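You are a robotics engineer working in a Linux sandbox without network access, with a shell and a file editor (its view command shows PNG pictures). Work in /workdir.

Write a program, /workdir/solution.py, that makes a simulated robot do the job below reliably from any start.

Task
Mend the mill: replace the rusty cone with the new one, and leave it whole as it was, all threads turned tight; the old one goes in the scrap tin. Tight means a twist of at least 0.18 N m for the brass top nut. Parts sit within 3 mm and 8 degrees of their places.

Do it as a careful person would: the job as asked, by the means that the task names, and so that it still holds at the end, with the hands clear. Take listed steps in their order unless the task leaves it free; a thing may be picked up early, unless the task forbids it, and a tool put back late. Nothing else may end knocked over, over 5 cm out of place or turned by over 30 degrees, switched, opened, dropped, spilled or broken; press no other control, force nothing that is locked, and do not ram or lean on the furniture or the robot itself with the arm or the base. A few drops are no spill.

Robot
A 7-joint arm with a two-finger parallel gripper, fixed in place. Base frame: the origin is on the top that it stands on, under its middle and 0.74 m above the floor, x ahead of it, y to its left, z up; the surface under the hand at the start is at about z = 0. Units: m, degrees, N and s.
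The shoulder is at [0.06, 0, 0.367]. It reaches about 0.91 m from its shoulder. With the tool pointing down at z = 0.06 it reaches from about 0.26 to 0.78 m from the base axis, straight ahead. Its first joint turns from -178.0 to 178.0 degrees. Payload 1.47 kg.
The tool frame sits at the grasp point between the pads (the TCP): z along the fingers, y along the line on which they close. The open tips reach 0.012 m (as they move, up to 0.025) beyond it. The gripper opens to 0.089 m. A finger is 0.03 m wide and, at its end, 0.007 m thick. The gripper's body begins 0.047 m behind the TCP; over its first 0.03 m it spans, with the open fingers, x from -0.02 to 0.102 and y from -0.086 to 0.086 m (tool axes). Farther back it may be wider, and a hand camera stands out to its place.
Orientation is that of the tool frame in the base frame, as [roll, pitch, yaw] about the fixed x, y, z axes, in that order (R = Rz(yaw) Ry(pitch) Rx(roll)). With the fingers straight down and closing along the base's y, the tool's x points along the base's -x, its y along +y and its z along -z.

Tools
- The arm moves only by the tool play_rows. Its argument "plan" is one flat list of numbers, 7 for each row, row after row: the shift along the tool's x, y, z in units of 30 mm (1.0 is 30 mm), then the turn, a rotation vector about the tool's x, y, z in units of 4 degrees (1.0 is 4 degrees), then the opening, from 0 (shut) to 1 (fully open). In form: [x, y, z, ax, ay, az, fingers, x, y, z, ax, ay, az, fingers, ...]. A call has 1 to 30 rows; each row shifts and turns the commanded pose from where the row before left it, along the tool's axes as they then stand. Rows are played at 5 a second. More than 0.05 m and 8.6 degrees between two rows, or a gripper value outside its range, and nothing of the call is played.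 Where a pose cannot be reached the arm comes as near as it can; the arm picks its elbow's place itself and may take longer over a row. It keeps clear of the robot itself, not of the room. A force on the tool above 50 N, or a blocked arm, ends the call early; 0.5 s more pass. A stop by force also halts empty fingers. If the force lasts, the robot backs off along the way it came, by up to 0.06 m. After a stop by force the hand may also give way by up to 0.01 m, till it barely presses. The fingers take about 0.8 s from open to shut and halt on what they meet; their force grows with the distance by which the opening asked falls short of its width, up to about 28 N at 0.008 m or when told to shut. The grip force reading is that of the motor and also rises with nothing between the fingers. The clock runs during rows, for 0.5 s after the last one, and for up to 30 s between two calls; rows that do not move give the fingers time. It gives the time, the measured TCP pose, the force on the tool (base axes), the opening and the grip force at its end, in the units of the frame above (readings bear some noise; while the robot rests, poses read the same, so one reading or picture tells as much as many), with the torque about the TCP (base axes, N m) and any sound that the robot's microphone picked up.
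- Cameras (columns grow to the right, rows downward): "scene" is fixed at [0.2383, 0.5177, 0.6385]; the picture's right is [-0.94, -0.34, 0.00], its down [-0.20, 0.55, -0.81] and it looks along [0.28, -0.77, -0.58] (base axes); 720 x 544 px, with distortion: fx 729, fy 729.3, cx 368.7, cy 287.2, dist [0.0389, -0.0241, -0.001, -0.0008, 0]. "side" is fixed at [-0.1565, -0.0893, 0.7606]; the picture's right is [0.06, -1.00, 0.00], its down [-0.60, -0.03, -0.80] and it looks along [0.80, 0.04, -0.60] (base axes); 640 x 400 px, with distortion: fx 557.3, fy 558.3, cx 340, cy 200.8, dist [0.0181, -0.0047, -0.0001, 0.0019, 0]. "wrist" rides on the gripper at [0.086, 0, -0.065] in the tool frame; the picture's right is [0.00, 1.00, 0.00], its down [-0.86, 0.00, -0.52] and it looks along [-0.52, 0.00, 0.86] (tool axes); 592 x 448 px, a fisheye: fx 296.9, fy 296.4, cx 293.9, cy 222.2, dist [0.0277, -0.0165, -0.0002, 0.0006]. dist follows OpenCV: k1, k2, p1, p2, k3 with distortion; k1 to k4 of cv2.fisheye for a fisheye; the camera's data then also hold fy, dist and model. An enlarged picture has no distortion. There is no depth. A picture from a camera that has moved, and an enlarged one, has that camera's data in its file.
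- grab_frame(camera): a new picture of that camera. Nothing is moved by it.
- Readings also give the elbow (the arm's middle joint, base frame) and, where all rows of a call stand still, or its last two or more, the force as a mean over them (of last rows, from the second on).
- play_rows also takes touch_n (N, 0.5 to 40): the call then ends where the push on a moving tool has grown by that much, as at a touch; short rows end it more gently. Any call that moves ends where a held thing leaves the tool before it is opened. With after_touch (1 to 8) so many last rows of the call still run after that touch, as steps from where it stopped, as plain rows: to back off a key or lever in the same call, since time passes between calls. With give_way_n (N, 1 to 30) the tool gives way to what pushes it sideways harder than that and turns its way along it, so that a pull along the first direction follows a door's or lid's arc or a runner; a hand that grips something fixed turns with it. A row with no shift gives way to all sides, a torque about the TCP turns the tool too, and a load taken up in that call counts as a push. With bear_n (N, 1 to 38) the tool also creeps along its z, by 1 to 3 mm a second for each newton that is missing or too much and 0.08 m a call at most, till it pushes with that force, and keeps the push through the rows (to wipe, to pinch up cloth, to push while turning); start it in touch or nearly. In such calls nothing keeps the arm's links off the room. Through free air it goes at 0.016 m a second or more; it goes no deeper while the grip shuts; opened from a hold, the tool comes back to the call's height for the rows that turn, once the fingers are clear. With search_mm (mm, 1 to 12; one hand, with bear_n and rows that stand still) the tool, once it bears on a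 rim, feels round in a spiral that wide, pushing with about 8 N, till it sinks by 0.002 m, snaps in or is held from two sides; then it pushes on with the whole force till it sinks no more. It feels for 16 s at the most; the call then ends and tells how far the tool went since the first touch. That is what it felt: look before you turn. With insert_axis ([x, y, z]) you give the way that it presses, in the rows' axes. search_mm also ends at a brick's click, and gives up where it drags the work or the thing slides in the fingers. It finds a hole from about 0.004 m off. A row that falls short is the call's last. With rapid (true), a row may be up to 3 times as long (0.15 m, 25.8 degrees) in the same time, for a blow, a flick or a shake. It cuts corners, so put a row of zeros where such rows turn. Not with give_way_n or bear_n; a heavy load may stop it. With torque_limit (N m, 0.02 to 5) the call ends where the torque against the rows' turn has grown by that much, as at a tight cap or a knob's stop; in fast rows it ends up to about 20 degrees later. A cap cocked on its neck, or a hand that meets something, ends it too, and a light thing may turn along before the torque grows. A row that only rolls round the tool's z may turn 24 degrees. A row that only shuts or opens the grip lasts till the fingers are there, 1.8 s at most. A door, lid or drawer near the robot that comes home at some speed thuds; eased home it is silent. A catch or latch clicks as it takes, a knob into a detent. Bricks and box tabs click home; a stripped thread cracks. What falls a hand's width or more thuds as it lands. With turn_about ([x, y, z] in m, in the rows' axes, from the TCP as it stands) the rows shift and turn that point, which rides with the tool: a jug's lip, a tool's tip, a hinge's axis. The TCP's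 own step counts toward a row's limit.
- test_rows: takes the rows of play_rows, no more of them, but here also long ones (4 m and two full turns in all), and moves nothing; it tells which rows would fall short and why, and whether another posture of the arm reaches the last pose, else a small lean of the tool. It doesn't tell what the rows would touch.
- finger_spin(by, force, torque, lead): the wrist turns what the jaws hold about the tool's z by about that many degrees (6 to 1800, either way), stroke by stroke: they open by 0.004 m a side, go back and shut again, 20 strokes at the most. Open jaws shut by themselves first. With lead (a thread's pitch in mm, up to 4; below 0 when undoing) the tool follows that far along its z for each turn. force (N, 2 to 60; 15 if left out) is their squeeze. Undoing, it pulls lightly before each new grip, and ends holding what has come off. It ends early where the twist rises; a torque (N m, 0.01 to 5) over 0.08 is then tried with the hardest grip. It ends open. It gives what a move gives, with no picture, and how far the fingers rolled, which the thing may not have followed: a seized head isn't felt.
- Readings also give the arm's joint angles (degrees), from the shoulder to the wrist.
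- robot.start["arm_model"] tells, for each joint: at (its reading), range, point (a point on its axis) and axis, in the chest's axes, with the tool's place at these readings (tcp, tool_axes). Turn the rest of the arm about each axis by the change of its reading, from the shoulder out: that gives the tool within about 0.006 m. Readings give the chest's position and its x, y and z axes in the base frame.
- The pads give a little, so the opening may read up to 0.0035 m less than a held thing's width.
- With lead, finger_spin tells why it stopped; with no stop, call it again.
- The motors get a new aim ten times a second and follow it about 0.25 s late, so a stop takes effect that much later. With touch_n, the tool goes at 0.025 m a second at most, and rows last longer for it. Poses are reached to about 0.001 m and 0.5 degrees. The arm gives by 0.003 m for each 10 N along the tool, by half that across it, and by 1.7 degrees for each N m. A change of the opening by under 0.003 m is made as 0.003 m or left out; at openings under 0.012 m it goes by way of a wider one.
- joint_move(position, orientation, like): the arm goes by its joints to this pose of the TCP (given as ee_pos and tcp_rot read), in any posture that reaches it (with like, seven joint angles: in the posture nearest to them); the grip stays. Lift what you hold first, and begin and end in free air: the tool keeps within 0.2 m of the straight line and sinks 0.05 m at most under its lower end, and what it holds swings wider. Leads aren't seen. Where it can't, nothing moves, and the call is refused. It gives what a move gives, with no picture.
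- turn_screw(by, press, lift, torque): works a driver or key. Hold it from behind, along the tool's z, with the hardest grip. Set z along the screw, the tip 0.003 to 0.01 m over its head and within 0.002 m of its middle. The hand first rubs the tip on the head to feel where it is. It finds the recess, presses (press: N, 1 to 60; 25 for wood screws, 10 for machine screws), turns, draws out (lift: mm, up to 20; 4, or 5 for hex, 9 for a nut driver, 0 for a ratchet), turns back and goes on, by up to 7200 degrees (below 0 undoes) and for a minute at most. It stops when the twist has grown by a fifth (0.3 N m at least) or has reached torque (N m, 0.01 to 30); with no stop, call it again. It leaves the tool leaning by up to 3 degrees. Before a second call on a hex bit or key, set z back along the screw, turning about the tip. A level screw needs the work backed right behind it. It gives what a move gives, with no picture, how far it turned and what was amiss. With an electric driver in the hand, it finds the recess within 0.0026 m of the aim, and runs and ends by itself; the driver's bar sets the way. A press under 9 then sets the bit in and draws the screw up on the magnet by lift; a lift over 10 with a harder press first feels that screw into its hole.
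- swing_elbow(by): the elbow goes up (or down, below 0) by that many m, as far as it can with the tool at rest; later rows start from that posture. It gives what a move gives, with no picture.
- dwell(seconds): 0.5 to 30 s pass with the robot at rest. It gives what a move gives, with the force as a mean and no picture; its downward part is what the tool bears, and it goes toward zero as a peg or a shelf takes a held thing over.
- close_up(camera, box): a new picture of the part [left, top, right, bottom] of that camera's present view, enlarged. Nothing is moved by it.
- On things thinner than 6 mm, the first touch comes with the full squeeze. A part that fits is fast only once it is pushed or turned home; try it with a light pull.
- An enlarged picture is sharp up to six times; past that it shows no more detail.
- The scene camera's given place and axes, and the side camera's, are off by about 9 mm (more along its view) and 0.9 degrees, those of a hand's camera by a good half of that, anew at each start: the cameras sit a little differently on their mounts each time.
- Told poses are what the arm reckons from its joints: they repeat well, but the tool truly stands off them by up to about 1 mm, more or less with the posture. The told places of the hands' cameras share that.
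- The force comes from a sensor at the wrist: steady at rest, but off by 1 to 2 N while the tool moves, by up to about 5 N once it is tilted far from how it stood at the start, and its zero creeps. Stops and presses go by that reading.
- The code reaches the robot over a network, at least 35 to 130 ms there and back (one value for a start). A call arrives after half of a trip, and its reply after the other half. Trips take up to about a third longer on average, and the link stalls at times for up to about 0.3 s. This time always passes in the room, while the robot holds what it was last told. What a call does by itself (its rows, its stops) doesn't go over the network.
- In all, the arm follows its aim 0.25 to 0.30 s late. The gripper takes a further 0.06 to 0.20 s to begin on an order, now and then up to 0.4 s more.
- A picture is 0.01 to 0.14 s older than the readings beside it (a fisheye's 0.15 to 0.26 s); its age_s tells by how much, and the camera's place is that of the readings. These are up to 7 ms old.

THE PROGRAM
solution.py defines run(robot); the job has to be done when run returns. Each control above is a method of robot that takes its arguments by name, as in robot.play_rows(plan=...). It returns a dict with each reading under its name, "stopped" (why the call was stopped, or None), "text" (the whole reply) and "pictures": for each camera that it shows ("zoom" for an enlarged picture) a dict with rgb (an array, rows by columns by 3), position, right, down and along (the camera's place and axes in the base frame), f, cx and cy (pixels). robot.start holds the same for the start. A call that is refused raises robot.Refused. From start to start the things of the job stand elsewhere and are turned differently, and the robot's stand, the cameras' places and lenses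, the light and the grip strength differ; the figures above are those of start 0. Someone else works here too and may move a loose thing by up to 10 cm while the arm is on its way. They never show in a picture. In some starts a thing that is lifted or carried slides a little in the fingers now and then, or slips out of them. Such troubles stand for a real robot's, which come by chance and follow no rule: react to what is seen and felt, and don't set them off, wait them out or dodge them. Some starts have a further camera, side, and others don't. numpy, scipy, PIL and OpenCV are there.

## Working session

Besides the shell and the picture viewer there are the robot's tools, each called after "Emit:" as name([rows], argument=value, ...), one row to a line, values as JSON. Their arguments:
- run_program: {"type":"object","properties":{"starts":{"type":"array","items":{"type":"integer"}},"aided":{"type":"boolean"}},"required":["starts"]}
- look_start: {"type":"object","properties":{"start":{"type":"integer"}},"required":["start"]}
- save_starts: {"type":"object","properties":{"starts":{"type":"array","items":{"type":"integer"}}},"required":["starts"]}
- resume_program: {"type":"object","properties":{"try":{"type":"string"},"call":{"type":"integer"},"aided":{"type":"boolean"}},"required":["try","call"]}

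Start 0 reads:
clock: 0.0
ee_pos: [0.3799, 0.0299, 0.3732]
tcp_rot: [180.0, 0.0, -179.9]
contact_force: [0.0, 0.0, 0.0]
wrist_torque: [0.0, -0.01, 0.0]
grip_width: 0.0887
grasp_force: 0.0
joint angles: [77.2, -56.7, -48.8, 134.4, -38.9, 90.6, -135.4]
elbow: [0.0481, -0.2289, 0.5569]
chest position: [0.0001, 0.0, 0.367]
chest axes: [[1.0, 0.0004, 0.0], [-0.0004, 1.0, 0.0], [0.0, 0.0, 1.0]]
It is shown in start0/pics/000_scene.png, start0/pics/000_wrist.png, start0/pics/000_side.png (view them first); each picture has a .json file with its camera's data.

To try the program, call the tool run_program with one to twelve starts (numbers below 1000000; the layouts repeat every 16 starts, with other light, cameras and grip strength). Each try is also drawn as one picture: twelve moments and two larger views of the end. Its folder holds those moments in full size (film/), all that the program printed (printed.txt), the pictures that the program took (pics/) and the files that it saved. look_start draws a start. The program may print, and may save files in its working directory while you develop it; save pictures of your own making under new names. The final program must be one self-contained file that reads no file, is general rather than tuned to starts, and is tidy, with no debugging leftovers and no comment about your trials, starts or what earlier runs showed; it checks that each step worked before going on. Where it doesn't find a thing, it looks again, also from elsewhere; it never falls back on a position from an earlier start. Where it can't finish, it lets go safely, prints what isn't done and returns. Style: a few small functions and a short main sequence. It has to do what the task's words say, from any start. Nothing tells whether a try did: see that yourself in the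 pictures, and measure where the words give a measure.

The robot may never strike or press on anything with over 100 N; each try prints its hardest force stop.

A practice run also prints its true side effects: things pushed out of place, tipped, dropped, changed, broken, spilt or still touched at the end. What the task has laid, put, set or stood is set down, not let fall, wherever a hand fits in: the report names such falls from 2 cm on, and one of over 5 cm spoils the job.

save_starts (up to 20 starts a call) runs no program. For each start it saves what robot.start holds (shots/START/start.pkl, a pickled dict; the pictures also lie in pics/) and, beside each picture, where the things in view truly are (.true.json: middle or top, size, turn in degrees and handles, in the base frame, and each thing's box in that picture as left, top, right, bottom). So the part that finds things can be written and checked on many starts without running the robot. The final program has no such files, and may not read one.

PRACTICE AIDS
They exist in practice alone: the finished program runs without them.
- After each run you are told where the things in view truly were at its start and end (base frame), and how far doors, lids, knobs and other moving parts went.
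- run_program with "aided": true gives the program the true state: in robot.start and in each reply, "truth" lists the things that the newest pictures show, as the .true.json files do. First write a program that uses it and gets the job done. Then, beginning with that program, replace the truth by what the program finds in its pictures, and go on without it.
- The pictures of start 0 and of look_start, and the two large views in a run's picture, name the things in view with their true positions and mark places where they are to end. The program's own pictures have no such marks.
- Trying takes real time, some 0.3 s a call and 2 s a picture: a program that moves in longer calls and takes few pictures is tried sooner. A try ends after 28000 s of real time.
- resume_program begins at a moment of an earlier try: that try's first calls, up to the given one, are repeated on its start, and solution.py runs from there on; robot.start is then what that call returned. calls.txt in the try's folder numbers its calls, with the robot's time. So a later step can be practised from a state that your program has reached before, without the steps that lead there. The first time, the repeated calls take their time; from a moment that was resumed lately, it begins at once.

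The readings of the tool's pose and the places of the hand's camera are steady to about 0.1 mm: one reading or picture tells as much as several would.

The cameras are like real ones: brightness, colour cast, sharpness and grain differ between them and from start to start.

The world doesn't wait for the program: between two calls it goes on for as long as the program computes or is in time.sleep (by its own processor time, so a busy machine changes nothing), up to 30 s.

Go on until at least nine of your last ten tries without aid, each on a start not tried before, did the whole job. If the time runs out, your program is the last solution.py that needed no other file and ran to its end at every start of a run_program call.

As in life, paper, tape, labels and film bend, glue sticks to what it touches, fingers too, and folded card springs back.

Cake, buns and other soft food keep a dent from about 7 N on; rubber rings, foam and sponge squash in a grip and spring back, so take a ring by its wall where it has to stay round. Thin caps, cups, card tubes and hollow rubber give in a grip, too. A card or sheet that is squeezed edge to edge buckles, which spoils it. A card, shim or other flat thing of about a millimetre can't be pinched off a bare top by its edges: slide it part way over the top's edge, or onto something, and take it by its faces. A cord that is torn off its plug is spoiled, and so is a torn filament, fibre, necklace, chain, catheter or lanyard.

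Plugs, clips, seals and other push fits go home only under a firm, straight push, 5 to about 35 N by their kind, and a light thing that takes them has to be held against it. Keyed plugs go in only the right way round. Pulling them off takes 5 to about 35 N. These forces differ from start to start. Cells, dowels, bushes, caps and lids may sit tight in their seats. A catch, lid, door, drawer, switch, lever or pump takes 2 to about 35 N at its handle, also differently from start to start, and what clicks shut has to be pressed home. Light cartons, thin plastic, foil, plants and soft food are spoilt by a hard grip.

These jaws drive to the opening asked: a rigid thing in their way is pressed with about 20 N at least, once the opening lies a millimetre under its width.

```bash
cd /workdir; ls -laR . | head -50; for f in start0/pics/*.json; do echo $f; cat $f; echo; done; nproc; free -g; python3 -c "import cv2, scipy, numpy; print(cv2.__version__, scipy.__version__, numpy.__version__)"
```

```text
.:
total 16
drwxr-xr-x  4 agent agent 4096 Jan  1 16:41 .
drwxr-xr-x 22 root  root  4096 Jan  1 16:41 ..
drwxr-xr-x  2 agent agent 4096 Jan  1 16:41 pics
drwxr-xr-x  3 agent agent 4096 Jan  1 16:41 start0

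./pics:
total 8
drwxr-xr-x 2 agent agent 4096 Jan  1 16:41 .
drwxr-xr-x 4 agent agent 4096 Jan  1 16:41 ..

./start0:
total 12
drwxr-xr-x 3 agent agent 4096 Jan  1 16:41 .
drwxr-xr-x 4 agent agent 4096 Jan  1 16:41 ..
drwxr-xr-x 2 agent agent 4096 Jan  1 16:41 pics

./start0/pics:
total 1280
drwxr-xr-x 2 agent agent   4096 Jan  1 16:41 .
drwxr-xr-x 3 agent agent   4096 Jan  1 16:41 ..
-rw-r--r-- 1 agent agent    278 Jan  1  1970 000_scene.json
-rw-r--r-- 1 agent agent 560657 Jan  1  1970 000_scene.png
-rw-r--r-- 1 agent agent    278 Jan  1  1970 000_side.json
-rw-r--r-- 1 agent agent 340301 Jan  1  1970 000_side.png
-rw-r--r-- 1 agent agent    274 Jan  1  1970 000_wrist.json
-rw-r--r-- 1 agent agent 381446 Jan  1  1970 000_wrist.png
start0/pics/000_scene.json
{"position": [0.2383, 0.5177, 0.6385], "right": [-0.9407, -0.3392, 0.0], "down": [-0.1973, 0.5471, -0.8135], "along": [0.2759, -0.7652, -0.5816], "f": 729.0, "cx": 368.7, "cy": 287.2, "fy": 729.3, "dist": [0.0389, -0.0241, -0.001, -0.0008, 0], "model": "radial", "age_s": 0.035}
start0/pics/000_side.json
{"position": [-0.1565, -0.0893, 0.7606], "right": [0.0554, -0.9985, 0.0], "down": [-0.597, -0.0331, -0.8015], "along": [0.8003, 0.0444, -0.5979], "f": 557.3, "cx": 340.0, "cy": 200.8, "fy": 558.3, "dist": [0.0181, -0.0047, -0.0001, 0.0019, 0], "model": "radial", "age_s": 0.019}
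start0/pics/000_wrist.json
{"position": [0.2934, 0.0305, 0.4376], "right": [-0.0012, 1.0, -0.0009], "down": [0.8563, 0.0015, 0.5165], "along": [0.5165, -0.0001, -0.8563], "f": 296.9, "cx": 293.9, "cy": 222.2, "fy": 296.4, "dist": [0.0277, -0.0165, -0.0002, 0.0006], "model": "fisheye", "age_s": 0.172}
2
               total        used        free      shared  buff/cache   available
Mem:               3           0           3           0           0           3
Swap:              0           0           0
4.12.0 1.16.1 2.3.5
```

View /workdir/start0/pics/000_scene.png

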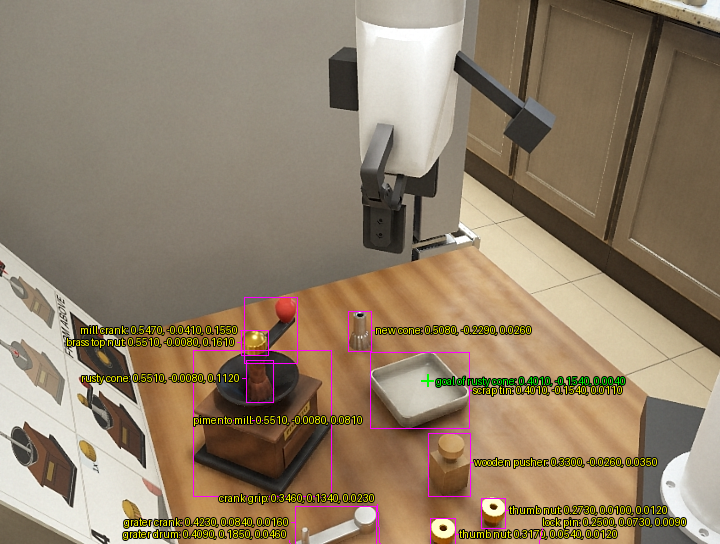

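View /workdir/start0/pics/000_wrist.png

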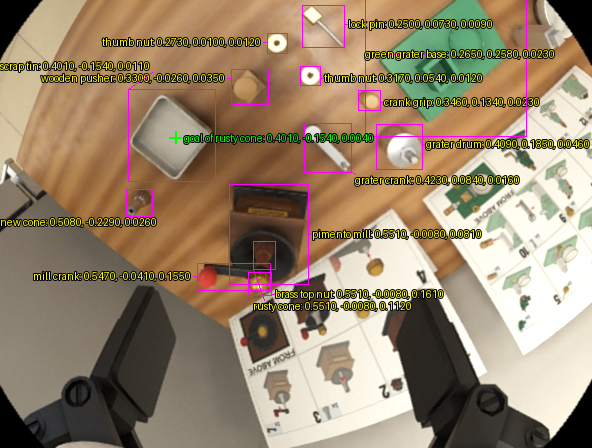

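View /workdir/start0/pics/000_side.png

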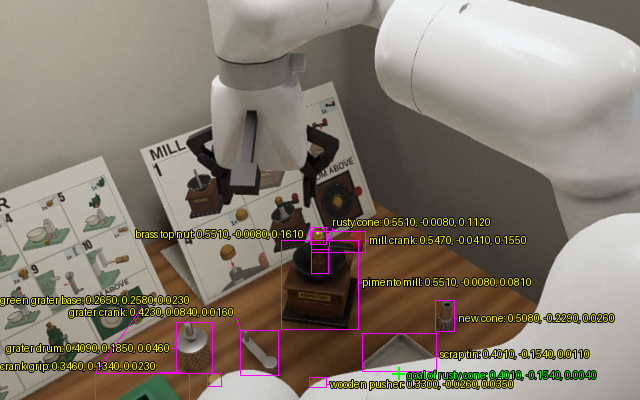

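Emit:
save_starts(starts=[0,1,2,3,4,5,6,7,8,9,10,11,12,13,14,15])

```text
shots/0: start.pkl, pics/000_scene.true.json, pics/000_wrist.true.json, pics/000_side.true.json
shots/1: start.pkl, pics/000_scene.true.json, pics/000_wrist.true.json, pics/000_side.true.json
shots/2: start.pkl, pics/000_scene.true.json, pics/000_wrist.true.json, pics/000_side.true.json
shots/3: start.pkl, pics/000_scene.true.json, pics/000_wrist.true.json, pics/000_side.true.json
shots/4: start.pkl, pics/000_scene.true.json, pics/000_wrist.true.json, pics/000_side.true.json
shots/5: start.pkl, pics/000_scene.true.json, pics/000_wrist.true.json, pics/000_side.true.json
shots/6: start.pkl, pics/000_scene.true.json, pics/000_wrist.true.json, pics/000_side.true.json
shots/7: start.pkl, pics/000_scene.true.json, pics/000_wrist.true.json, pics/000_side.true.json
shots/8: start.pkl, pics/000_scene.true.json, pics/000_wrist.true.json, pics/000_side.true.json
shots/9: start.pkl, pics/000_scene.true.json, pics/000_wrist.true.json, pics/000_side.true.json
shots/10: start.pkl, pics/000_scene.true.json, pics/000_wrist.true.json, pics/000_side.true.json
shots/11: start.pkl, pics/000_scene.true.json, pics/000_wrist.true.json, pics/000_side.true.json
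shots/12: start.pkl, pics/000_scene.true.json, pics/000_wrist.true.json, pics/000_side.true.json
shots/13: start.pkl, pics/000_scene.true.json, pics/000_wrist.true.json, pics/000_side.true.json
shots/14: start.pkl, pics/000_scene.true.json, pics/000_wrist.true.json, pics/000_side.true.json
shots/15: start.pkl, pics/000_scene.true.json, pics/000_wrist.true.json, pics/000_side.true.json
```

```bash
cd /workdir; ls -R shots/0; cat shots/0/pics/000_scene.true.json; echo; python3 -c "
import pickle
d=pickle.load(open('shots/0/start.pkl','rb'))
for k,v in d.items():
    if k=='pictures':
        for c,p in v.items(): print(c,{a:(b if a!='rgb' else b.shape) for a,b in p.items()})
    else: print(k,v)
"
```

```text
shots/0:
pics
start.pkl

shots/0/pics:
000_scene.json
000_scene.png
000_scene.true.json
000_side.json
000_side.png
000_side.true.json
000_wrist.json
000_wrist.png
000_wrist.true.json
{"time_s": 0.0, "things": [{"name": "pimento mill", "centre": [0.551, -0.008, 0.081], "size": [0.12, 0.12, 0.161], "yaw": -97.0, "tilt": 0, "foot_top_z": [0.0, 0.161], "box": [193, 350, 331, 496]}, {"name": "new cone", "centre": [0.508, -0.229, 0.026], "size": [0.032, 0.03, 0.052], "yaw": -17.0, "tilt": 0, "foot_top_z": [0.0, 0.052], "box": [348, 311, 371, 351]}, {"name": "mill crank", "centre": [0.547, -0.041, 0.155], "size": [0.09, 0.024, 0.034], "yaw": -97.0, "tilt": 0, "foot_top_z": [0.138, 0.172], "box": [244, 297, 297, 363]}, {"name": "brass top nut", "centre": [0.551, -0.008, 0.161], "size": [0.027, 0.026, 0.021], "yaw": -97.0, "tilt": 0, "foot_top_z": [0.151, 0.172], "box": [241, 330, 268, 355]}, {"name": "rusty cone", "centre": [0.551, -0.008, 0.112], "size": [0.032, 0.03, 0.052], "yaw": -97.0, "tilt": 0, "foot_top_z": [0.086, 0.138], "box": [246, 360, 273, 402]}, {"name": "scrap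 tin", "top": [0.401, -0.154, 0.004], "size": [0.094, 0.094], "yaw": -44.0}, {"name": "wooden pusher", "centre": [0.33, -0.026, 0.035], "size": [0.032, 0.032, 0.069], "yaw": -45.0, "tilt": 0, "foot_top_z": [0.0, 0.069], "box": [428, 433, 470, 496]}, {"name": "thumb nut", "centre": [0.317, 0.054, 0.012], "size": [0.025, 0.024, 0.024], "yaw": -45.0, "tilt": 0, "foot_top_z": [0.0, 0.024], "box": [430, 518, 455, 549]}, {"name": "crank grip", "centre": [0.346, 0.134, 0.023], "size": [0.024, 0.024, 0.045], "yaw": -45.0, "tilt": 0, "foot_top_z": [0.0, 0.045], "box": [381, 565, 404, 576]}, {"name": "grater drum", "centre": [0.409, 0.185, 0.046], "size": [0.05, 0.05, 0.092], "yaw": -45.0, "tilt": 0, "foot_top_z": [0.0, 0.093], "box": [293, 563, 330, 576]}, {"name": "grater crank", "centre": [0.423, 0.084, 0.016], "size": [0.09, 0.024, 0.032], "yaw": 45.0, "tilt": 0, "foot_top_z": [0.0, 0.032], "box": [295, 506, 376, 557]}, {"name": "thumb nut", "centre": [0.273, 0.01, 0.012], "size": [0.025, 0.024, 0.024], "yaw": -45.0, "tilt": 0, "foot_top_z": [0.0, 0.024], "box": [481, 498, 505, 528]}, {"name": "lock pin", "centre": [0.25, 0.073, 0.009], "size": [0.018, 0.071, 0.018], "yaw": -45.0, "tilt": 0, "foot_top_z": [0.0, 0.018], "box": [486, 547, 538, 576]}, {"name": "scrap tin", "centre": [0.401, -0.154, 0.011], "size": [0.1, 0.1, 0.022], "yaw": -44.0, "tilt": 0, "foot_top_z": [0.0, 0.022], "box": [370, 352, 469, 428]}, {"name": "green grater base", "centre": [0.265, 0.258, 0.023], "size": [0.19, 0.12, 0.046], "yaw": -45.0, "tilt": 0, "foot_top_z": [0.0, 0.046]}]}
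stopped None
text clock: 0.0
ee_pos: [0.3799, 0.0299, 0.3732]
tcp_rot: [180.0, 0.0, -179.9]
contact_force: [0.0, 0.0, 0.0]
wrist_torque: [0.0, -0.01, 0.0]
grip_width: 0.0887
grasp_force: 0.0
joint angles: [77.2, -56.7, -48.8, 134.4, -38.9, 90.6, -135.4]
elbow: [0.0481, -0.2289, 0.5569]
chest position: [0.0001, 0.0, 0.367]
chest axes: [[1.0, 0.0004, 0.0], [-0.0004, 1.0, 0.0], [0.0, 0.0, 1.0]]
clock 0.0
ee_pos [0.3799, 0.0299, 0.3732]
tcp_rot [180.0, 0.0, -179.9]
contact_force [0.0, 0.0, 0.0]
wrist_torque [0.0, -0.01, 0.0]
grip_width 0.0887
grasp_force 0.0
joint angles [77.2, -56.7, -48.8, 134.4, -38.9, 90.6, -135.4]
elbow [0.0481, -0.2289, 0.5569]
chest position [0.0001, 0.0, 0.367]
chest axes [[1.0, 0.0004, 0.0], [-0.0004, 1.0, 0.0], [0.0, 0.0, 1.0]]
scene {'position': array([0.2383, 0.5177, 0.6385]), 'right': array([-0.9407, -0.3392,  0.    ]), 'down': array([-0.1973,  0.5471, -0.8135]), 'along': array([ 0.2759, -0.7652, -0.5816]), 'f': 729.0, 'cx': 368.7, 'cy': 287.2, 'fy': 729.3, 'dist': array([ 0.0389, -0.0241, -0.001 , -0.0008,  0.    ]), 'model': 'radial', 'age_s': 0.035, 'rgb': (544, 720, 3)}
wrist {'position': array([0.2934, 0.0305, 0.4376]), 'right': array([-1.2e-03,  1.0e+00, -9.0e-04]), 'down': array([0.8563, 0.0015, 0.5165]), 'along': array([ 5.165e-01, -1.000e-04, -8.563e-01]), 'f': 296.9, 'cx': 293.9, 'cy': 222.2, 'fy': 296.4, 'dist': array([ 0.0277, -0.0165, -0.0002,  0.0006]), 'model': 'fisheye', 'age_s': 0.172, 'rgb': (448, 592, 3)}
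side {'position': array([-0.1565, -0.0893,  0.7606]), 'right': array([ 0.0554, -0.9985,  0.    ]), 'down': array([-0.597 , -0.0331, -0.8015]), 'along': array([ 0.8003,  0.0444, -0.5979]), 'f': 557.3, 'cx': 340.0, 'cy': 200.8, 'fy': 558.3, 'dist': array([ 0.0181, -0.0047, -0.0001,  0.0019,  0.    ]), 'model': 'radial', 'age_s': 0.019, 'rgb': (400, 640, 3)}
arm_model {'at': [77.15, -56.7, -48.79, 134.41, -38.95, 90.56, -135.4], 'range': [[-175.0, 175.0], [-116.0, 118.0], [-175.0, 175.0], [-3.0, 181.0], [-175.0, 175.0], [-95.0, 178.0], [-175.0, 175.0]], 'point': [[0.06, 0.0, 0.0], [0.06, 0.0, 0.0], [0.0055, -0.2388, 0.1609], [0.0483, -0.229, 0.1898], [0.3258, -0.0235, 0.2532], [0.3258, -0.0235, 0.2532], [0.3798, 0.0299, 0.1562]], 'axis': [[0.0, 0.0, 1.0], [-0.975, 0.2223, 0.0], [-0.1858, -0.8149, 0.549], [-0.5504, 0.5491, 0.6288], [0.7115, 0.7026, 0.0092], [-0.7027, 0.7115, 0.0003], [-0.0006, -0.0001, -1.0]], 'slides': [False, False, False, False, False, False, False], 'tcp': [0.3798, 0.0299, 0.0064], 'tool_axes': [[-1.0, -0.0006, 0.0006], [-0.0006, 1.0, -0.0001], [-0.0006, -0.0001, -1.0]]}
```

```bash
cd /workdir; mkdir -p tmp; python3 -c "
import pickle, cv2, numpy as np
for cam in ['scene','wrist']:
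  for b in range(2):
    ims=[]
    for s in range(b*8,b*8+8):
        d=pickle.load(open(f'shots/{s}/start.pkl','rb'))
        im=d['pictures'][cam]['rgb'][:,:,::-1].copy()
        im=cv2.resize(im,(500,378),interpolation=cv2.INTER_AREA)
        cv2.putText(im,str(s),(10,30),0,1,(0,255,0),2)
        ims.append(im)
    cv2.imwrite(f'tmp/{cam}{b}.png',np.vstack([np.hstack(ims[:4]),np.hstack(ims[4:])]))
"
```

```text
(no output)
```

View /workdir/tmp/scene0.png

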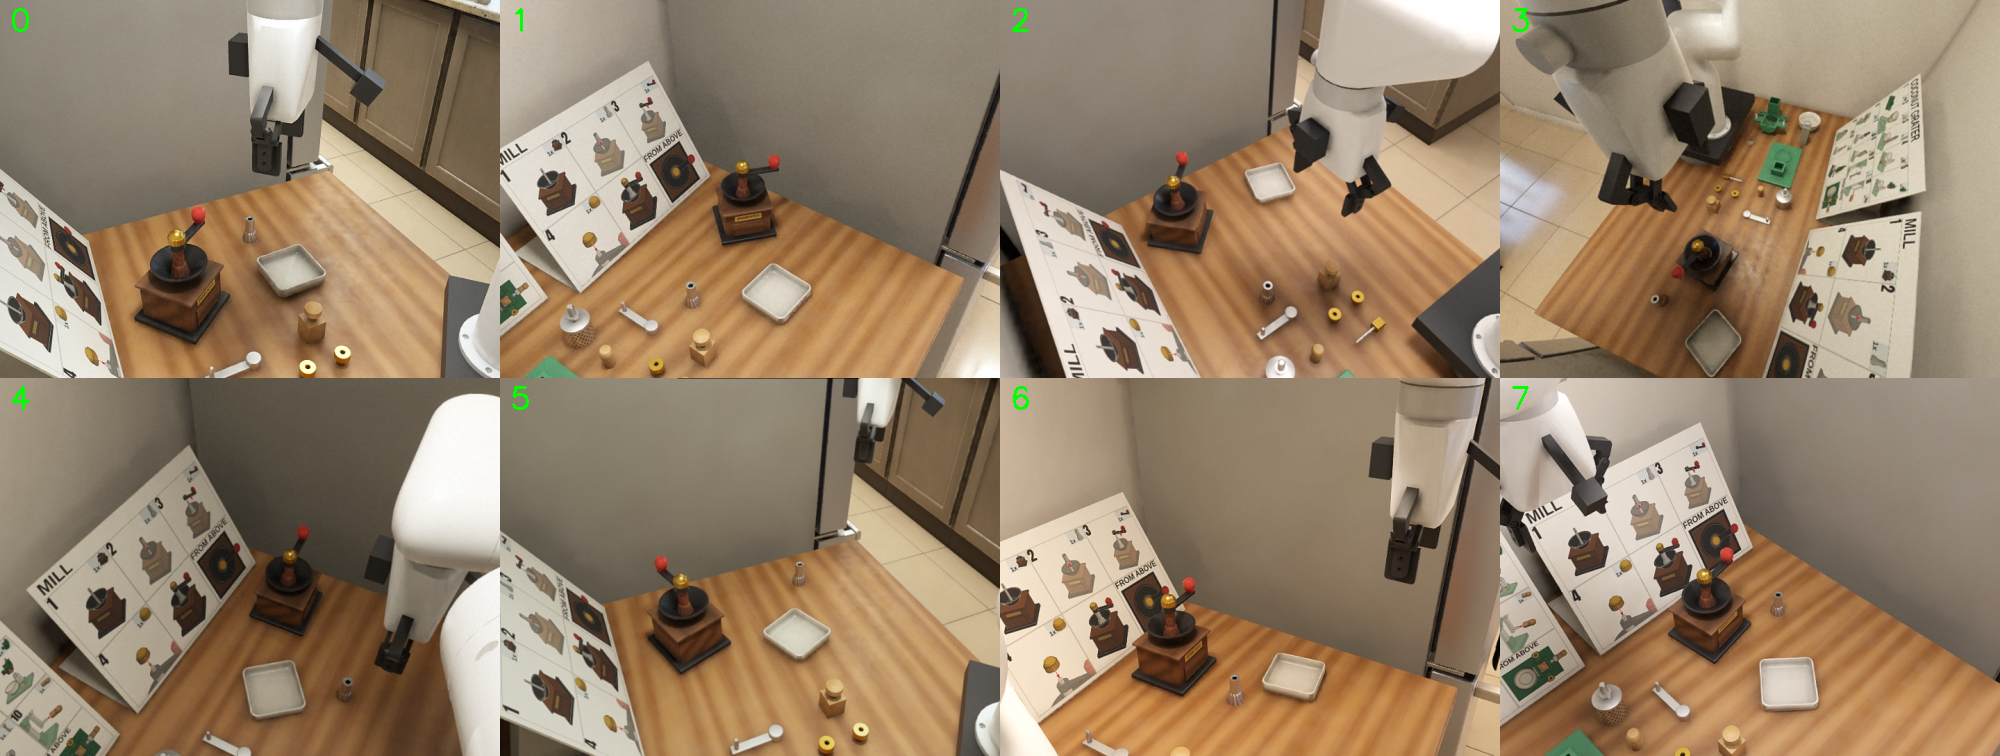

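View /workdir/tmp/wrist0.png

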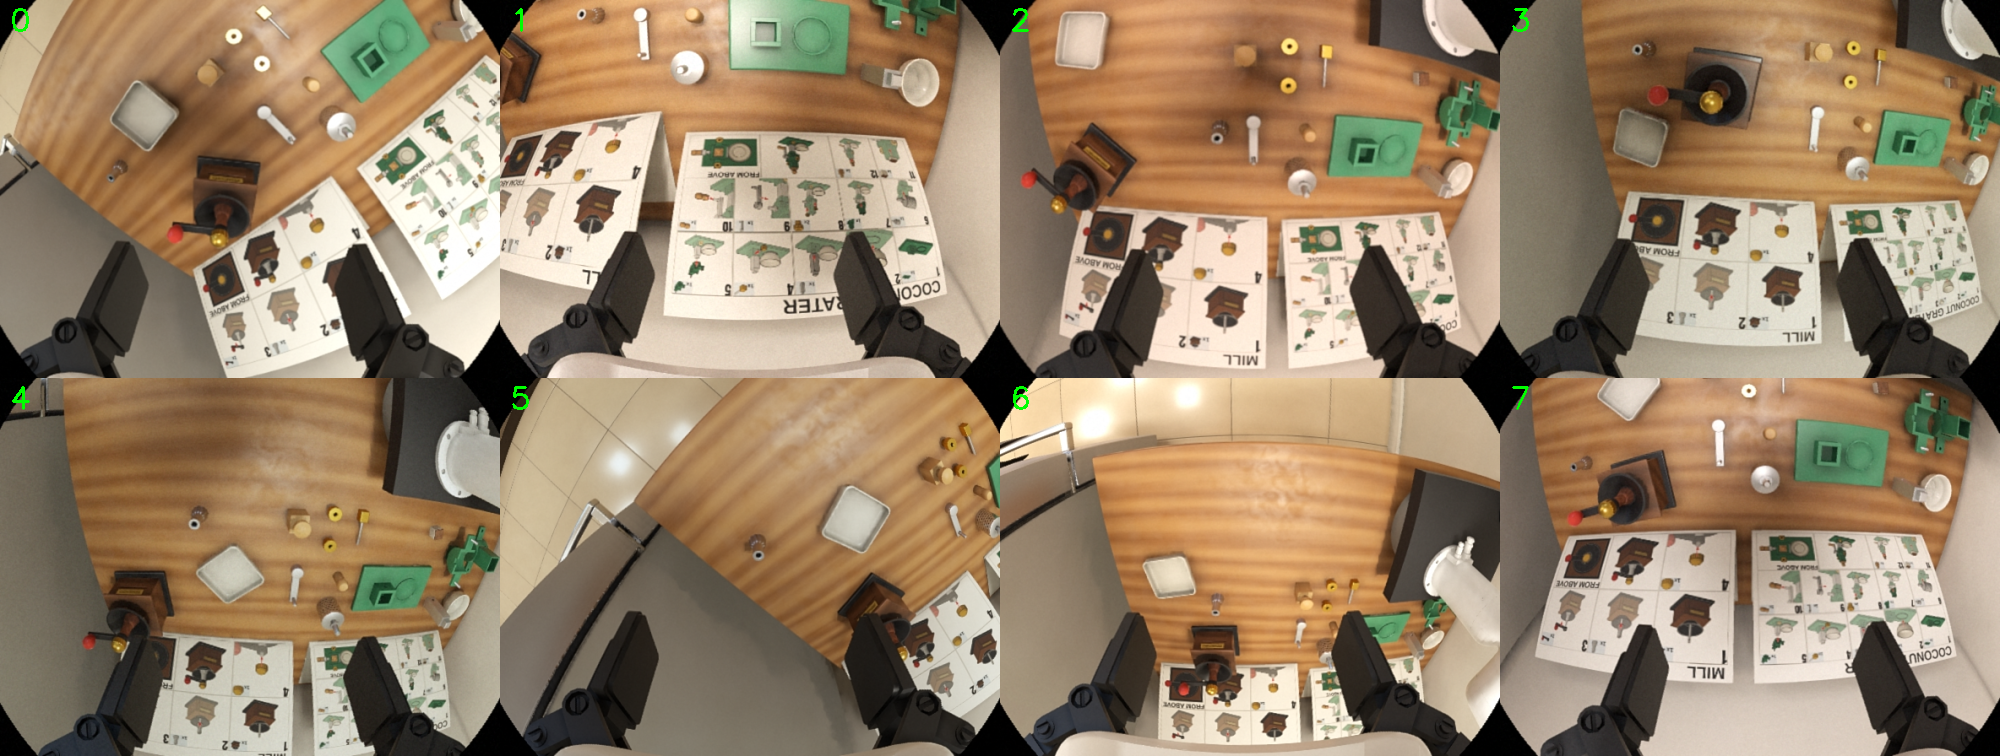

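View /workdir/tmp/wrist1.png

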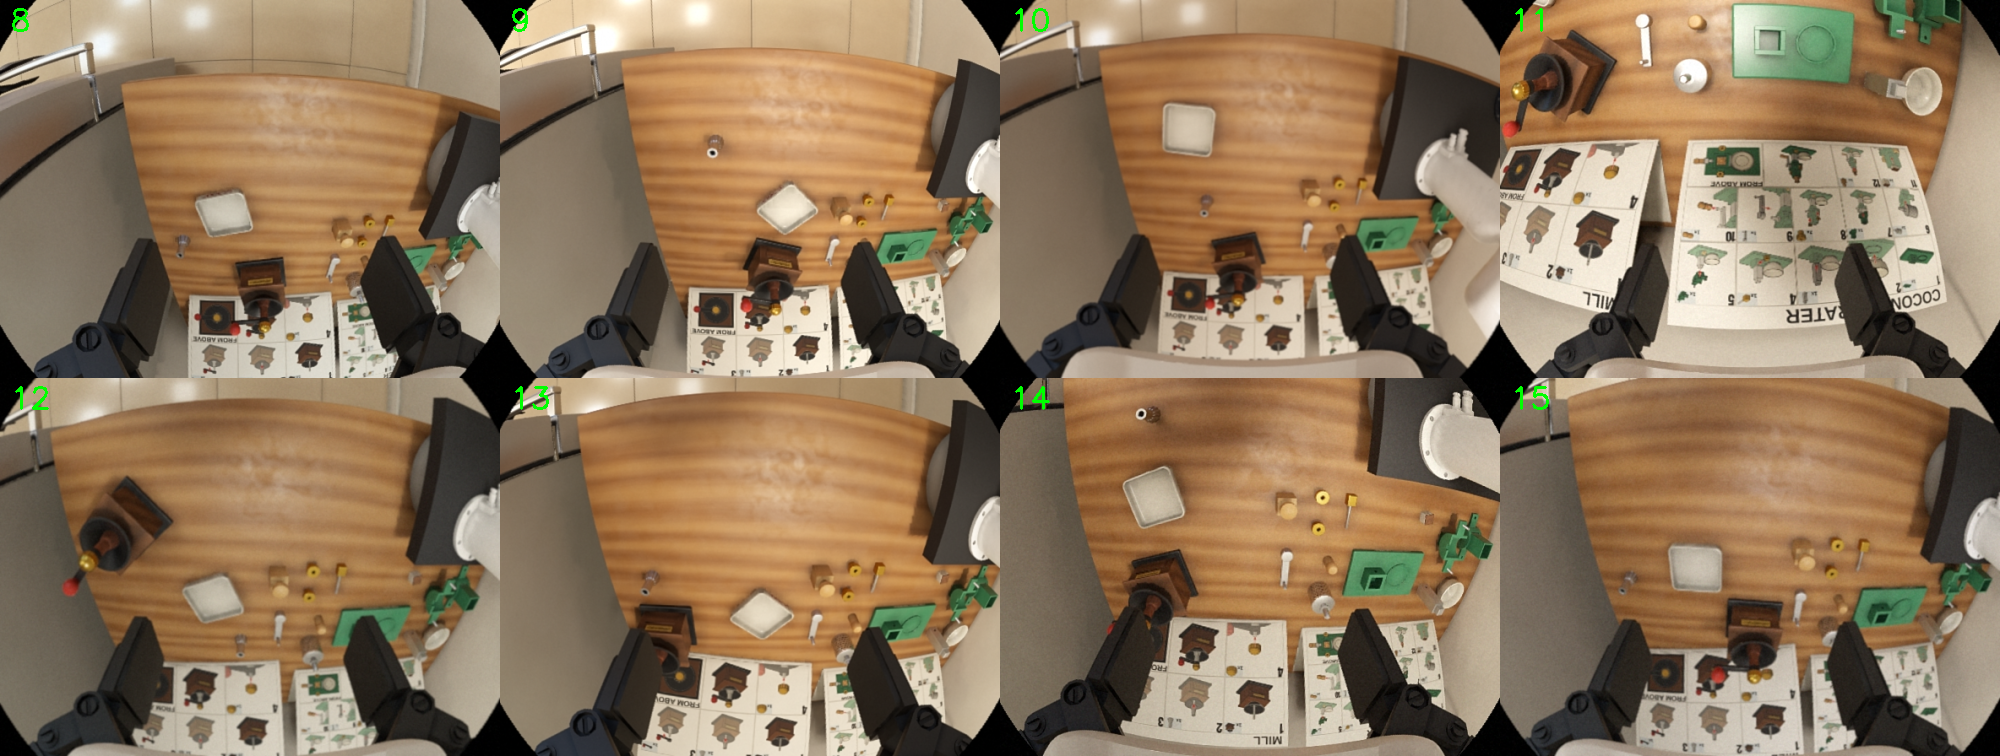

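```bash
cd /workdir; cat > tmp/tab.py <<'E'
import pickle, json, glob, sys
import numpy as np
for s in range(16):
    d=pickle.load(open(f'shots/{s}/start.pkl','rb'))
    T={}
    for f in glob.glob(f'shots/{s}/pics/*.true.json'):
        for t in json.load(open(f))['things']:
            if 'centre' in t: T[t['name']]=t
    print(s,d['ee_pos'],d['tcp_rot'],d['joint angles'],d['chest position'], list(d['pictures']), d['grip_width'])
    for n in ['pimento mill','mill crank','brass top nut','rusty cone','new cone','scrap tin','grater crank','wooden pusher']:
        t=T.get(n)
        if t: print('    ',n,t['centre'],t['size'],t['yaw'],t['foot_top_z'], 'r=%.3f az=%.0f'%(np.hypot(*t['centre'][:2]),np.degrees(np.arctan2(t['centre'][1],t['centre'][0]))))
E
python3 tmp/tab.py
```

```text
0 [0.3799, 0.0299, 0.3732] [180.0, 0.0, -179.9] [77.2, -56.7, -48.8, 134.4, -38.9, 90.6, -135.4] [0.0001, 0.0, 0.367] ['scene', 'wrist', 'side'] 0.0887
     pimento mill [0.551, -0.008, 0.081] [0.12, 0.12, 0.161] -97.0 [0.0, 0.161] r=0.551 az=-1
     mill crank [0.547, -0.041, 0.155] [0.09, 0.024, 0.034] -97.0 [0.138, 0.172] r=0.549 az=-4
     brass top nut [0.551, -0.008, 0.161] [0.027, 0.026, 0.021] -97.0 [0.151, 0.172] r=0.551 az=-1
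     rusty cone [0.551, -0.008, 0.112] [0.032, 0.03, 0.052] -97.0 [0.086, 0.138] r=0.551 az=-1
     new cone [0.508, -0.229, 0.026] [0.032, 0.03, 0.052] -17.0 [0.0, 0.052] r=0.557 az=-24
     scrap tin [0.401, -0.154, 0.011] [0.1, 0.1, 0.022] -44.0 [0.0, 0.022] r=0.430 az=-21
     grater crank [0.423, 0.084, 0.016] [0.09, 0.024, 0.032] 45.0 [0.0, 0.032] r=0.431 az=11
     wooden pusher [0.33, -0.026, 0.035] [0.032, 0.032, 0.069] -45.0 [0.0, 0.069] r=0.331 az=-5
1 [0.4293, -0.1725, 0.357] [179.9, 0.0, -180.0] [-55.1, -14.6, 27.4, 125.4, 7.3, 67.9, 148.8] [0.0001, -0.0, 0.3669] ['scene', 'wrist', 'side'] 0.089
     pimento mill [0.301, -0.66, 0.081] [0.12, 0.12, 0.161] -132.0 [0.0, 0.161] r=0.725 az=-65
     mill crank [0.28, -0.685, 0.155] [0.09, 0.024, 0.034] -132.0 [0.138, 0.172] r=0.740 az=-68
     brass top nut [0.301, -0.66, 0.161] [0.027, 0.026, 0.021] -132.0 [0.151, 0.172] r=0.725 az=-65
     rusty cone [0.301, -0.66, 0.112] [0.032, 0.03, 0.052] -132.0 [0.086, 0.138] r=0.725 az=-65
     new cone [0.255, -0.43, 0.026] [0.032, 0.03, 0.052] 149.0 [0.0, 0.052] r=0.500 az=-59
     grater crank [0.308, -0.34, 0.016] [0.09, 0.024, 0.032] 0.0 [0.0, 0.032] r=0.459 az=-48
2 [0.2422, -0.2969, 0.3589] [179.9, 0.0, 180.0] [-63.4, -24.9, 4.3, 135.6, 1.9, 69.3, 119.8] [0.0001, 0.0, 0.367] ['scene', 'wrist', 'side'] 0.0889
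     pimento mill [0.341, -0.596, 0.081] [0.12, 0.12, 0.161] -136.0 [0.0, 0.161] r=0.687 az=-60
     mill crank [0.318, -0.618, 0.155] [0.09, 0.024, 0.034] -136.0 [0.138, 0.172] r=0.695 az=-63
     brass top nut [0.341, -0.596, 0.161] [0.027, 0.026, 0.021] -136.0 [0.151, 0.172] r=0.687 az=-60
     rusty cone [0.341, -0.596, 0.112] [0.032, 0.03, 0.052] -136.0 [0.086, 0.138] r=0.687 az=-60
     new cone [0.289, -0.347, 0.026] [0.032, 0.03, 0.052] 111.0 [0.0, 0.052] r=0.452 az=-50
     grater crank [0.308, -0.29, 0.016] [0.09, 0.024, 0.032] 0.0 [0.0, 0.032] r=0.423 az=-43
     wooden pusher [0.165, -0.302, 0.035] [0.032, 0.032, 0.069] -90.0 [0.0, 0.069] r=0.344 az=-61
3 [0.2478, -0.3722, 0.3952] [180.0, 0.0, -179.9] [-68.2, -12.0, 4.5, 118.4, 0.9, 73.6, 115.9] [-0.0001, 0.0001, 0.367] ['scene', 'wrist', 'side'] 0.0888
     pimento mill [0.227, -0.411, 0.081] [0.12, 0.12, 0.161] -101.0 [0.0, 0.161] r=0.470 az=-61
     mill crank [0.221, -0.444, 0.155] [0.09, 0.024, 0.034] -101.0 [0.138, 0.172] r=0.496 az=-64
     brass top nut [0.227, -0.411, 0.161] [0.027, 0.026, 0.021] -101.0 [0.151, 0.172] r=0.470 az=-61
     rusty cone [0.227, -0.411, 0.112] [0.032, 0.03, 0.052] -101.0 [0.086, 0.138] r=0.470 az=-61
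     new cone [0.152, -0.544, 0.026] [0.032, 0.03, 0.052] 88.0 [0.0, 0.052] r=0.565 az=-74
     scrap tin [0.319, -0.578, 0.011] [0.1, 0.1, 0.022] -114.0 [0.0, 0.022] r=0.660 az=-61
     grater crank [0.308, -0.24, 0.016] [0.09, 0.024, 0.032] 0.0 [0.0, 0.032] r=0.390 az=-38
     wooden pusher [0.165, -0.252, 0.035] [0.032, 0.032, 0.069] -90.0 [0.0, 0.069] r=0.301 az=-57
4 [0.1584, -0.3341, 0.3654] [179.9, 0.0, -180.0] [-78.8, -25.0, 4.4, 134.6, 2.1, 70.5, 104.5] [-0.0, -0.0, 0.3668] ['scene', 'wrist', 'side'] 0.0888
     pimento mill [0.39, -0.564, 0.081] [0.12, 0.12, 0.161] -89.0 [0.0, 0.161] r=0.686 az=-55
     mill crank [0.39, -0.597, 0.155] [0.09, 0.024, 0.034] -89.0 [0.138, 0.172] r=0.713 az=-57
     brass top nut [0.39, -0.564, 0.161] [0.027, 0.026, 0.021] -89.0 [0.151, 0.172] r=0.686 az=-55
     rusty cone [0.39, -0.564, 0.112] [0.032, 0.03, 0.052] -89.0 [0.086, 0.138] r=0.686 az=-55
     new cone [0.211, -0.423, 0.026] [0.032, 0.03, 0.052] -178.0 [0.0, 0.052] r=0.473 az=-63
     scrap tin [0.331, -0.371, 0.011] [0.1, 0.1, 0.022] 127.0 [0.0, 0.022] r=0.497 az=-48
     grater crank [0.358, -0.24, 0.016] [0.09, 0.024, 0.032] 0.0 [0.0, 0.032] r=0.431 az=-34
     wooden pusher [0.215, -0.252, 0.035] [0.032, 0.032, 0.069] -90.0 [0.0, 0.069] r=0.331 az=-50
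5 [0.3815, -0.3481, 0.3409] [180.0, 0.0, -179.9] [-46.5, 0.4, -0.8, 114.2, 0.0, 65.5, 132.6] [-0.0002, -0.0001, 0.367] ['scene', 'wrist', 'side'] 0.0887
     pimento mill [0.633, -0.072, 0.081] [0.12, 0.12, 0.161] -27.0 [0.0, 0.161] r=0.637 az=-6
     mill crank [0.663, -0.087, 0.155] [0.09, 0.024, 0.034] -27.0 [0.138, 0.172] r=0.669 az=-7
     brass top nut [0.633, -0.072, 0.161] [0.027, 0.026, 0.021] -27.0 [0.151, 0.172] r=0.637 az=-6
     rusty cone [0.633, -0.072, 0.112] [0.032, 0.03, 0.052] -27.0 [0.086, 0.138] r=0.637 az=-6
     new cone [0.494, -0.333, 0.026] [0.032, 0.03, 0.052] 47.0 [0.0, 0.052] r=0.596 az=-34
     scrap tin [0.44, -0.164, 0.011] [0.1, 0.1, 0.022] 68.0 [0.0, 0.022] r=0.470 az=-20
6 [-0.0897, -0.4302, 0.3929] [-180.0, -0.1, 180.0] [-110.1, -4.6, 0.9, 111.2, 0.0, 73.3, 70.8] [-0.0001, -0.0001, 0.3669] ['scene', 'wrist', 'side'] 0.0888
     pimento mill [0.342, -0.511, 0.081] [0.12, 0.12, 0.161] -88.0 [0.0, 0.161] r=0.615 az=-56
     mill crank [0.343, -0.544, 0.155] [0.09, 0.024, 0.034] -88.0 [0.138, 0.172] r=0.643 az=-58
     brass top nut [0.342, -0.511, 0.161] [0.027, 0.026, 0.021] -88.0 [0.151, 0.172] r=0.615 az=-56
     rusty cone [0.342, -0.511, 0.112] [0.032, 0.03, 0.052] -88.0 [0.086, 0.138] r=0.615 az=-56
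     new cone [0.195, -0.497, 0.026] [0.032, 0.03, 0.052] 119.0 [0.0, 0.052] r=0.534 az=-69
7 [0.3658, -0.2832, 0.4284] [-180.0, 0.0, -179.9] [-49.7, -12.1, 6.1, 113.1, 1.3, 79.1, 136.0] [-0.0001, -0.0, 0.3671] ['scene', 'wrist', 'side'] 0.0889
     pimento mill [0.38, -0.501, 0.081] [0.12, 0.12, 0.161] -82.0 [0.0, 0.161] r=0.629 az=-53
     mill crank [0.384, -0.533, 0.155] [0.09, 0.024, 0.034] -82.0 [0.138, 0.172] r=0.657 az=-54
     brass top nut [0.38, -0.501, 0.161] [0.027, 0.026, 0.021] -82.0 [0.151, 0.172] r=0.629 az=-53
     rusty cone [0.38, -0.501, 0.112] [0.032, 0.03, 0.052] -82.0 [0.086, 0.138] r=0.629 az=-53
     new cone [0.316, -0.632, 0.026] [0.032, 0.03, 0.052] 50.0 [0.0, 0.052] r=0.707 az=-63
     grater crank [0.308, -0.34, 0.016] [0.09, 0.024, 0.032] 0.0 [0.0, 0.032] r=0.459 az=-48
8 [-0.1131, -0.4983, 0.3643] [179.9, 0.0, 179.8] [-106.8, 10.0, -2.6, 98.5, 0.5, 71.5, 70.6] [0.0, -0.0002, 0.367] ['scene', 'wrist', 'side'] 0.0888
     pimento mill [0.332, -0.474, 0.081] [0.12, 0.12, 0.161] -81.0 [0.0, 0.161] r=0.579 az=-55
     mill crank [0.338, -0.506, 0.155] [0.09, 0.024, 0.034] -81.0 [0.138, 0.172] r=0.609 az=-56
     brass top nut [0.332, -0.474, 0.161] [0.027, 0.026, 0.021] -81.0 [0.151, 0.172] r=0.579 az=-55
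     rusty cone [0.332, -0.474, 0.112] [0.032, 0.03, 0.052] -81.0 [0.086, 0.138] r=0.579 az=-55
     new cone [0.211, -0.66, 0.026] [0.032, 0.03, 0.052] -101.0 [0.0, 0.052] r=0.693 az=-72
     scrap tin [0.123, -0.557, 0.011] [0.1, 0.1, 0.022] -77.0 [0.0, 0.022] r=0.570 az=-78
9 [-0.008, -0.497, 0.3788] [-180.0, 0.0, 180.0] [-96.2, 4.6, -1.6, 103.0, 0.1, 72.4, 82.1] [-0.0001, -0.0001, 0.367] ['scene', 'wrist', 'side'] 0.0888
     pimento mill [0.387, -0.444, 0.081] [0.12, 0.12, 0.161] -107.0 [0.0, 0.161] r=0.589 az=-49
     mill crank [0.377, -0.476, 0.155] [0.09, 0.024, 0.034] -107.0 [0.138, 0.172] r=0.607 az=-52
     brass top nut [0.387, -0.444, 0.161] [0.027, 0.026, 0.021] -107.0 [0.151, 0.172] r=0.589 az=-49
     rusty cone [0.387, -0.445, 0.112] [0.032, 0.03, 0.052] -107.0 [0.086, 0.138] r=0.590 az=-49
     new cone [0.074, -0.564, 0.026] [0.032, 0.03, 0.052] 14.0 [0.0, 0.052] r=0.569 az=-83
     scrap tin [0.222, -0.419, 0.011] [0.1, 0.1, 0.022] -46.0 [0.0, 0.022] r=0.474 az=-62
10 [-0.03, -0.387, 0.405] [180.0, 0.0, -180.0] [-109.5, -16.0, 5.6, 120.5, 1.6, 75.4, 75.5] [0.0001, 0.0002, 0.3672] ['scene', 'wrist', 'side'] 0.0888
     pimento mill [0.37, -0.41, 0.081] [0.12, 0.12, 0.161] -75.0 [0.0, 0.161] r=0.552 az=-48
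     mill crank [0.379, -0.442, 0.155] [0.09, 0.024, 0.034] -75.0 [0.138, 0.172] r=0.582 az=-49
     brass top nut [0.37, -0.41, 0.161] [0.027, 0.026, 0.021] -75.0 [0.151, 0.172] r=0.552 az=-48
     rusty cone [0.371, -0.41, 0.112] [0.032, 0.03, 0.052] -75.0 [0.086, 0.138] r=0.553 az=-48
     new cone [0.205, -0.481, 0.026] [0.032, 0.03, 0.052] -50.0 [0.0, 0.052] r=0.523 az=-67
     scrap tin [0.03, -0.503, 0.011] [0.1, 0.1, 0.022] 171.0 [0.0, 0.022] r=0.504 az=-87
     wooden pusher [0.165, -0.252, 0.035] [0.032, 0.032, 0.069] -90.0 [0.0, 0.069] r=0.301 az=-57
11 [0.4297, -0.1722, 0.3466] [-180.0, 0.0, -179.9] [-55.2, -14.2, 27.8, 126.8, 7.2, 66.0, 148.9] [-0.0003, 0.0002, 0.3668] ['scene', 'wrist', 'side'] 0.0888
     pimento mill [0.341, -0.48, 0.081] [0.12, 0.12, 0.161] -40.0 [0.0, 0.161] r=0.589 az=-55
     mill crank [0.366, -0.502, 0.155] [0.09, 0.024, 0.034] -40.0 [0.138, 0.172] r=0.621 az=-54
     brass top nut [0.341, -0.48, 0.161] [0.027, 0.026, 0.021] -40.0 [0.151, 0.172] r=0.589 az=-55
     rusty cone [0.341, -0.48, 0.112] [0.032, 0.03, 0.052] -40.0 [0.086, 0.138] r=0.589 az=-55
     new cone [0.16, -0.73, 0.026] [0.032, 0.03, 0.052] 32.0 [0.0, 0.052] r=0.747 az=-78
     grater crank [0.308, -0.34, 0.016] [0.09, 0.024, 0.032] 0.0 [0.0, 0.032] r=0.459 az=-48
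12 [0.0358, -0.4037, 0.3486] [-180.0, 0.1, -180.0] [-96.9, -13.3, 3.2, 127.3, 0.9, 65.9, 85.8] [0.0002, -0.0001, 0.3669] ['scene', 'wrist', 'side'] 0.0888
     pimento mill [0.097, -0.624, 0.081] [0.12, 0.12, 0.161] -50.0 [0.0, 0.161] r=0.631 az=-81
     mill crank [0.118, -0.649, 0.155] [0.09, 0.024, 0.034] -50.0 [0.138, 0.172] r=0.660 az=-80
     brass top nut [0.097, -0.624, 0.161] [0.027, 0.026, 0.021] -50.0 [0.151, 0.172] r=0.631 az=-81
     rusty cone [0.097, -0.624, 0.112] [0.032, 0.03, 0.052] -50.0 [0.086, 0.138] r=0.631 az=-81
     new cone [0.404, -0.427, 0.026] [0.032, 0.03, 0.052] 142.0 [0.0, 0.052] r=0.588 az=-47
     scrap tin [0.272, -0.48, 0.011] [0.1, 0.1, 0.022] 20.0 [0.0, 0.022] r=0.552 az=-60
     wooden pusher [0.215, -0.352, 0.035] [0.032, 0.032, 0.069] -90.0 [0.0, 0.069] r=0.412 az=-59
13 [0.0434, -0.4367, 0.3426] [179.9, 0.0, 180.0] [-95.4, -6.6, 3.1, 121.6, 0.4, 65.1, 87.5] [-0.0002, 0.0002, 0.3671] ['scene', 'wrist', 'side'] 0.0888
     pimento mill [0.359, -0.619, 0.081] [0.12, 0.12, 0.161] -91.0 [0.0, 0.161] r=0.716 az=-60
     mill crank [0.358, -0.652, 0.155] [0.09, 0.024, 0.034] -91.0 [0.138, 0.172] r=0.744 az=-61
     brass top nut [0.359, -0.619, 0.161] [0.027, 0.026, 0.021] -91.0 [0.151, 0.172] r=0.716 az=-60
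     rusty cone [0.359, -0.619, 0.112] [0.032, 0.03, 0.052] -91.0 [0.086, 0.138] r=0.716 az=-60
     new cone [0.228, -0.631, 0.026] [0.032, 0.03, 0.052] -77.0 [0.0, 0.052] r=0.671 az=-70
     scrap tin [0.317, -0.411, 0.011] [0.1, 0.1, 0.022] -132.0 [0.0, 0.022] r=0.519 az=-52
     wooden pusher [0.215, -0.302, 0.035] [0.032, 0.032, 0.069] -90.0 [0.0, 0.069] r=0.371 az=-55
14 [0.1661, -0.3166, 0.3828] [-180.0, 0.0, -180.0] [-77.6, -28.4, 5.1, 134.4, 2.5, 74.0, 106.1] [0.0, 0.0001, 0.3668] ['scene', 'wrist', 'side'] 0.0887
     pimento mill [0.387, -0.501, 0.081] [0.12, 0.12, 0.161] -76.0 [0.0, 0.161] r=0.633 az=-52
     mill crank [0.395, -0.533, 0.155] [0.09, 0.024, 0.034] -76.0 [0.138, 0.172] r=0.663 az=-53
     brass top nut [0.387, -0.501, 0.161] [0.027, 0.026, 0.021] -76.0 [0.151, 0.172] r=0.633 az=-52
     rusty cone [0.388, -0.501, 0.112] [0.032, 0.03, 0.052] -76.0 [0.086, 0.138] r=0.634 az=-52
     new cone [0.05, -0.486, 0.026] [0.032, 0.03, 0.052] -37.0 [0.0, 0.052] r=0.489 az=-84
     scrap tin [0.203, -0.492, 0.011] [0.1, 0.1, 0.022] -75.0 [0.0, 0.022] r=0.532 az=-68
     grater crank [0.358, -0.24, 0.016] [0.09, 0.024, 0.032] 0.0 [0.0, 0.032] r=0.431 az=-34
     wooden pusher [0.215, -0.252, 0.035] [0.032, 0.032, 0.069] -90.0 [0.0, 0.069] r=0.331 az=-50
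15 [0.0416, -0.4579, 0.3559] [-180.0, 0.0, 180.0] [-92.7, -3.2, 0.4, 115.7, 0.0, 67.5, 87.7] [-0.0002, 0.0001, 0.3669] ['scene', 'wrist', 'side'] 0.0888
     pimento mill [0.351, -0.439, 0.081] [0.12, 0.12, 0.161] -95.0 [0.0, 0.161] r=0.562 az=-51
     mill crank [0.348, -0.472, 0.155] [0.09, 0.024, 0.034] -95.0 [0.138, 0.172] r=0.586 az=-54
     brass top nut [0.351, -0.439, 0.161] [0.027, 0.026, 0.021] -95.0 [0.151, 0.172] r=0.562 az=-51
     rusty cone [0.351, -0.439, 0.112] [0.032, 0.03, 0.052] -95.0 [0.086, 0.138] r=0.562 az=-51
     new cone [0.239, -0.703, 0.026] [0.032, 0.03, 0.052] -60.0 [0.0, 0.052] r=0.743 az=-71
     scrap tin [0.207, -0.552, 0.011] [0.1, 0.1, 0.022] 87.0 [0.0, 0.022] r=0.590 az=-69
     wooden pusher [0.165, -0.352, 0.035] [0.032, 0.032, 0.069] -90.0 [0.0, 0.069] r=0.389 az=-65
```

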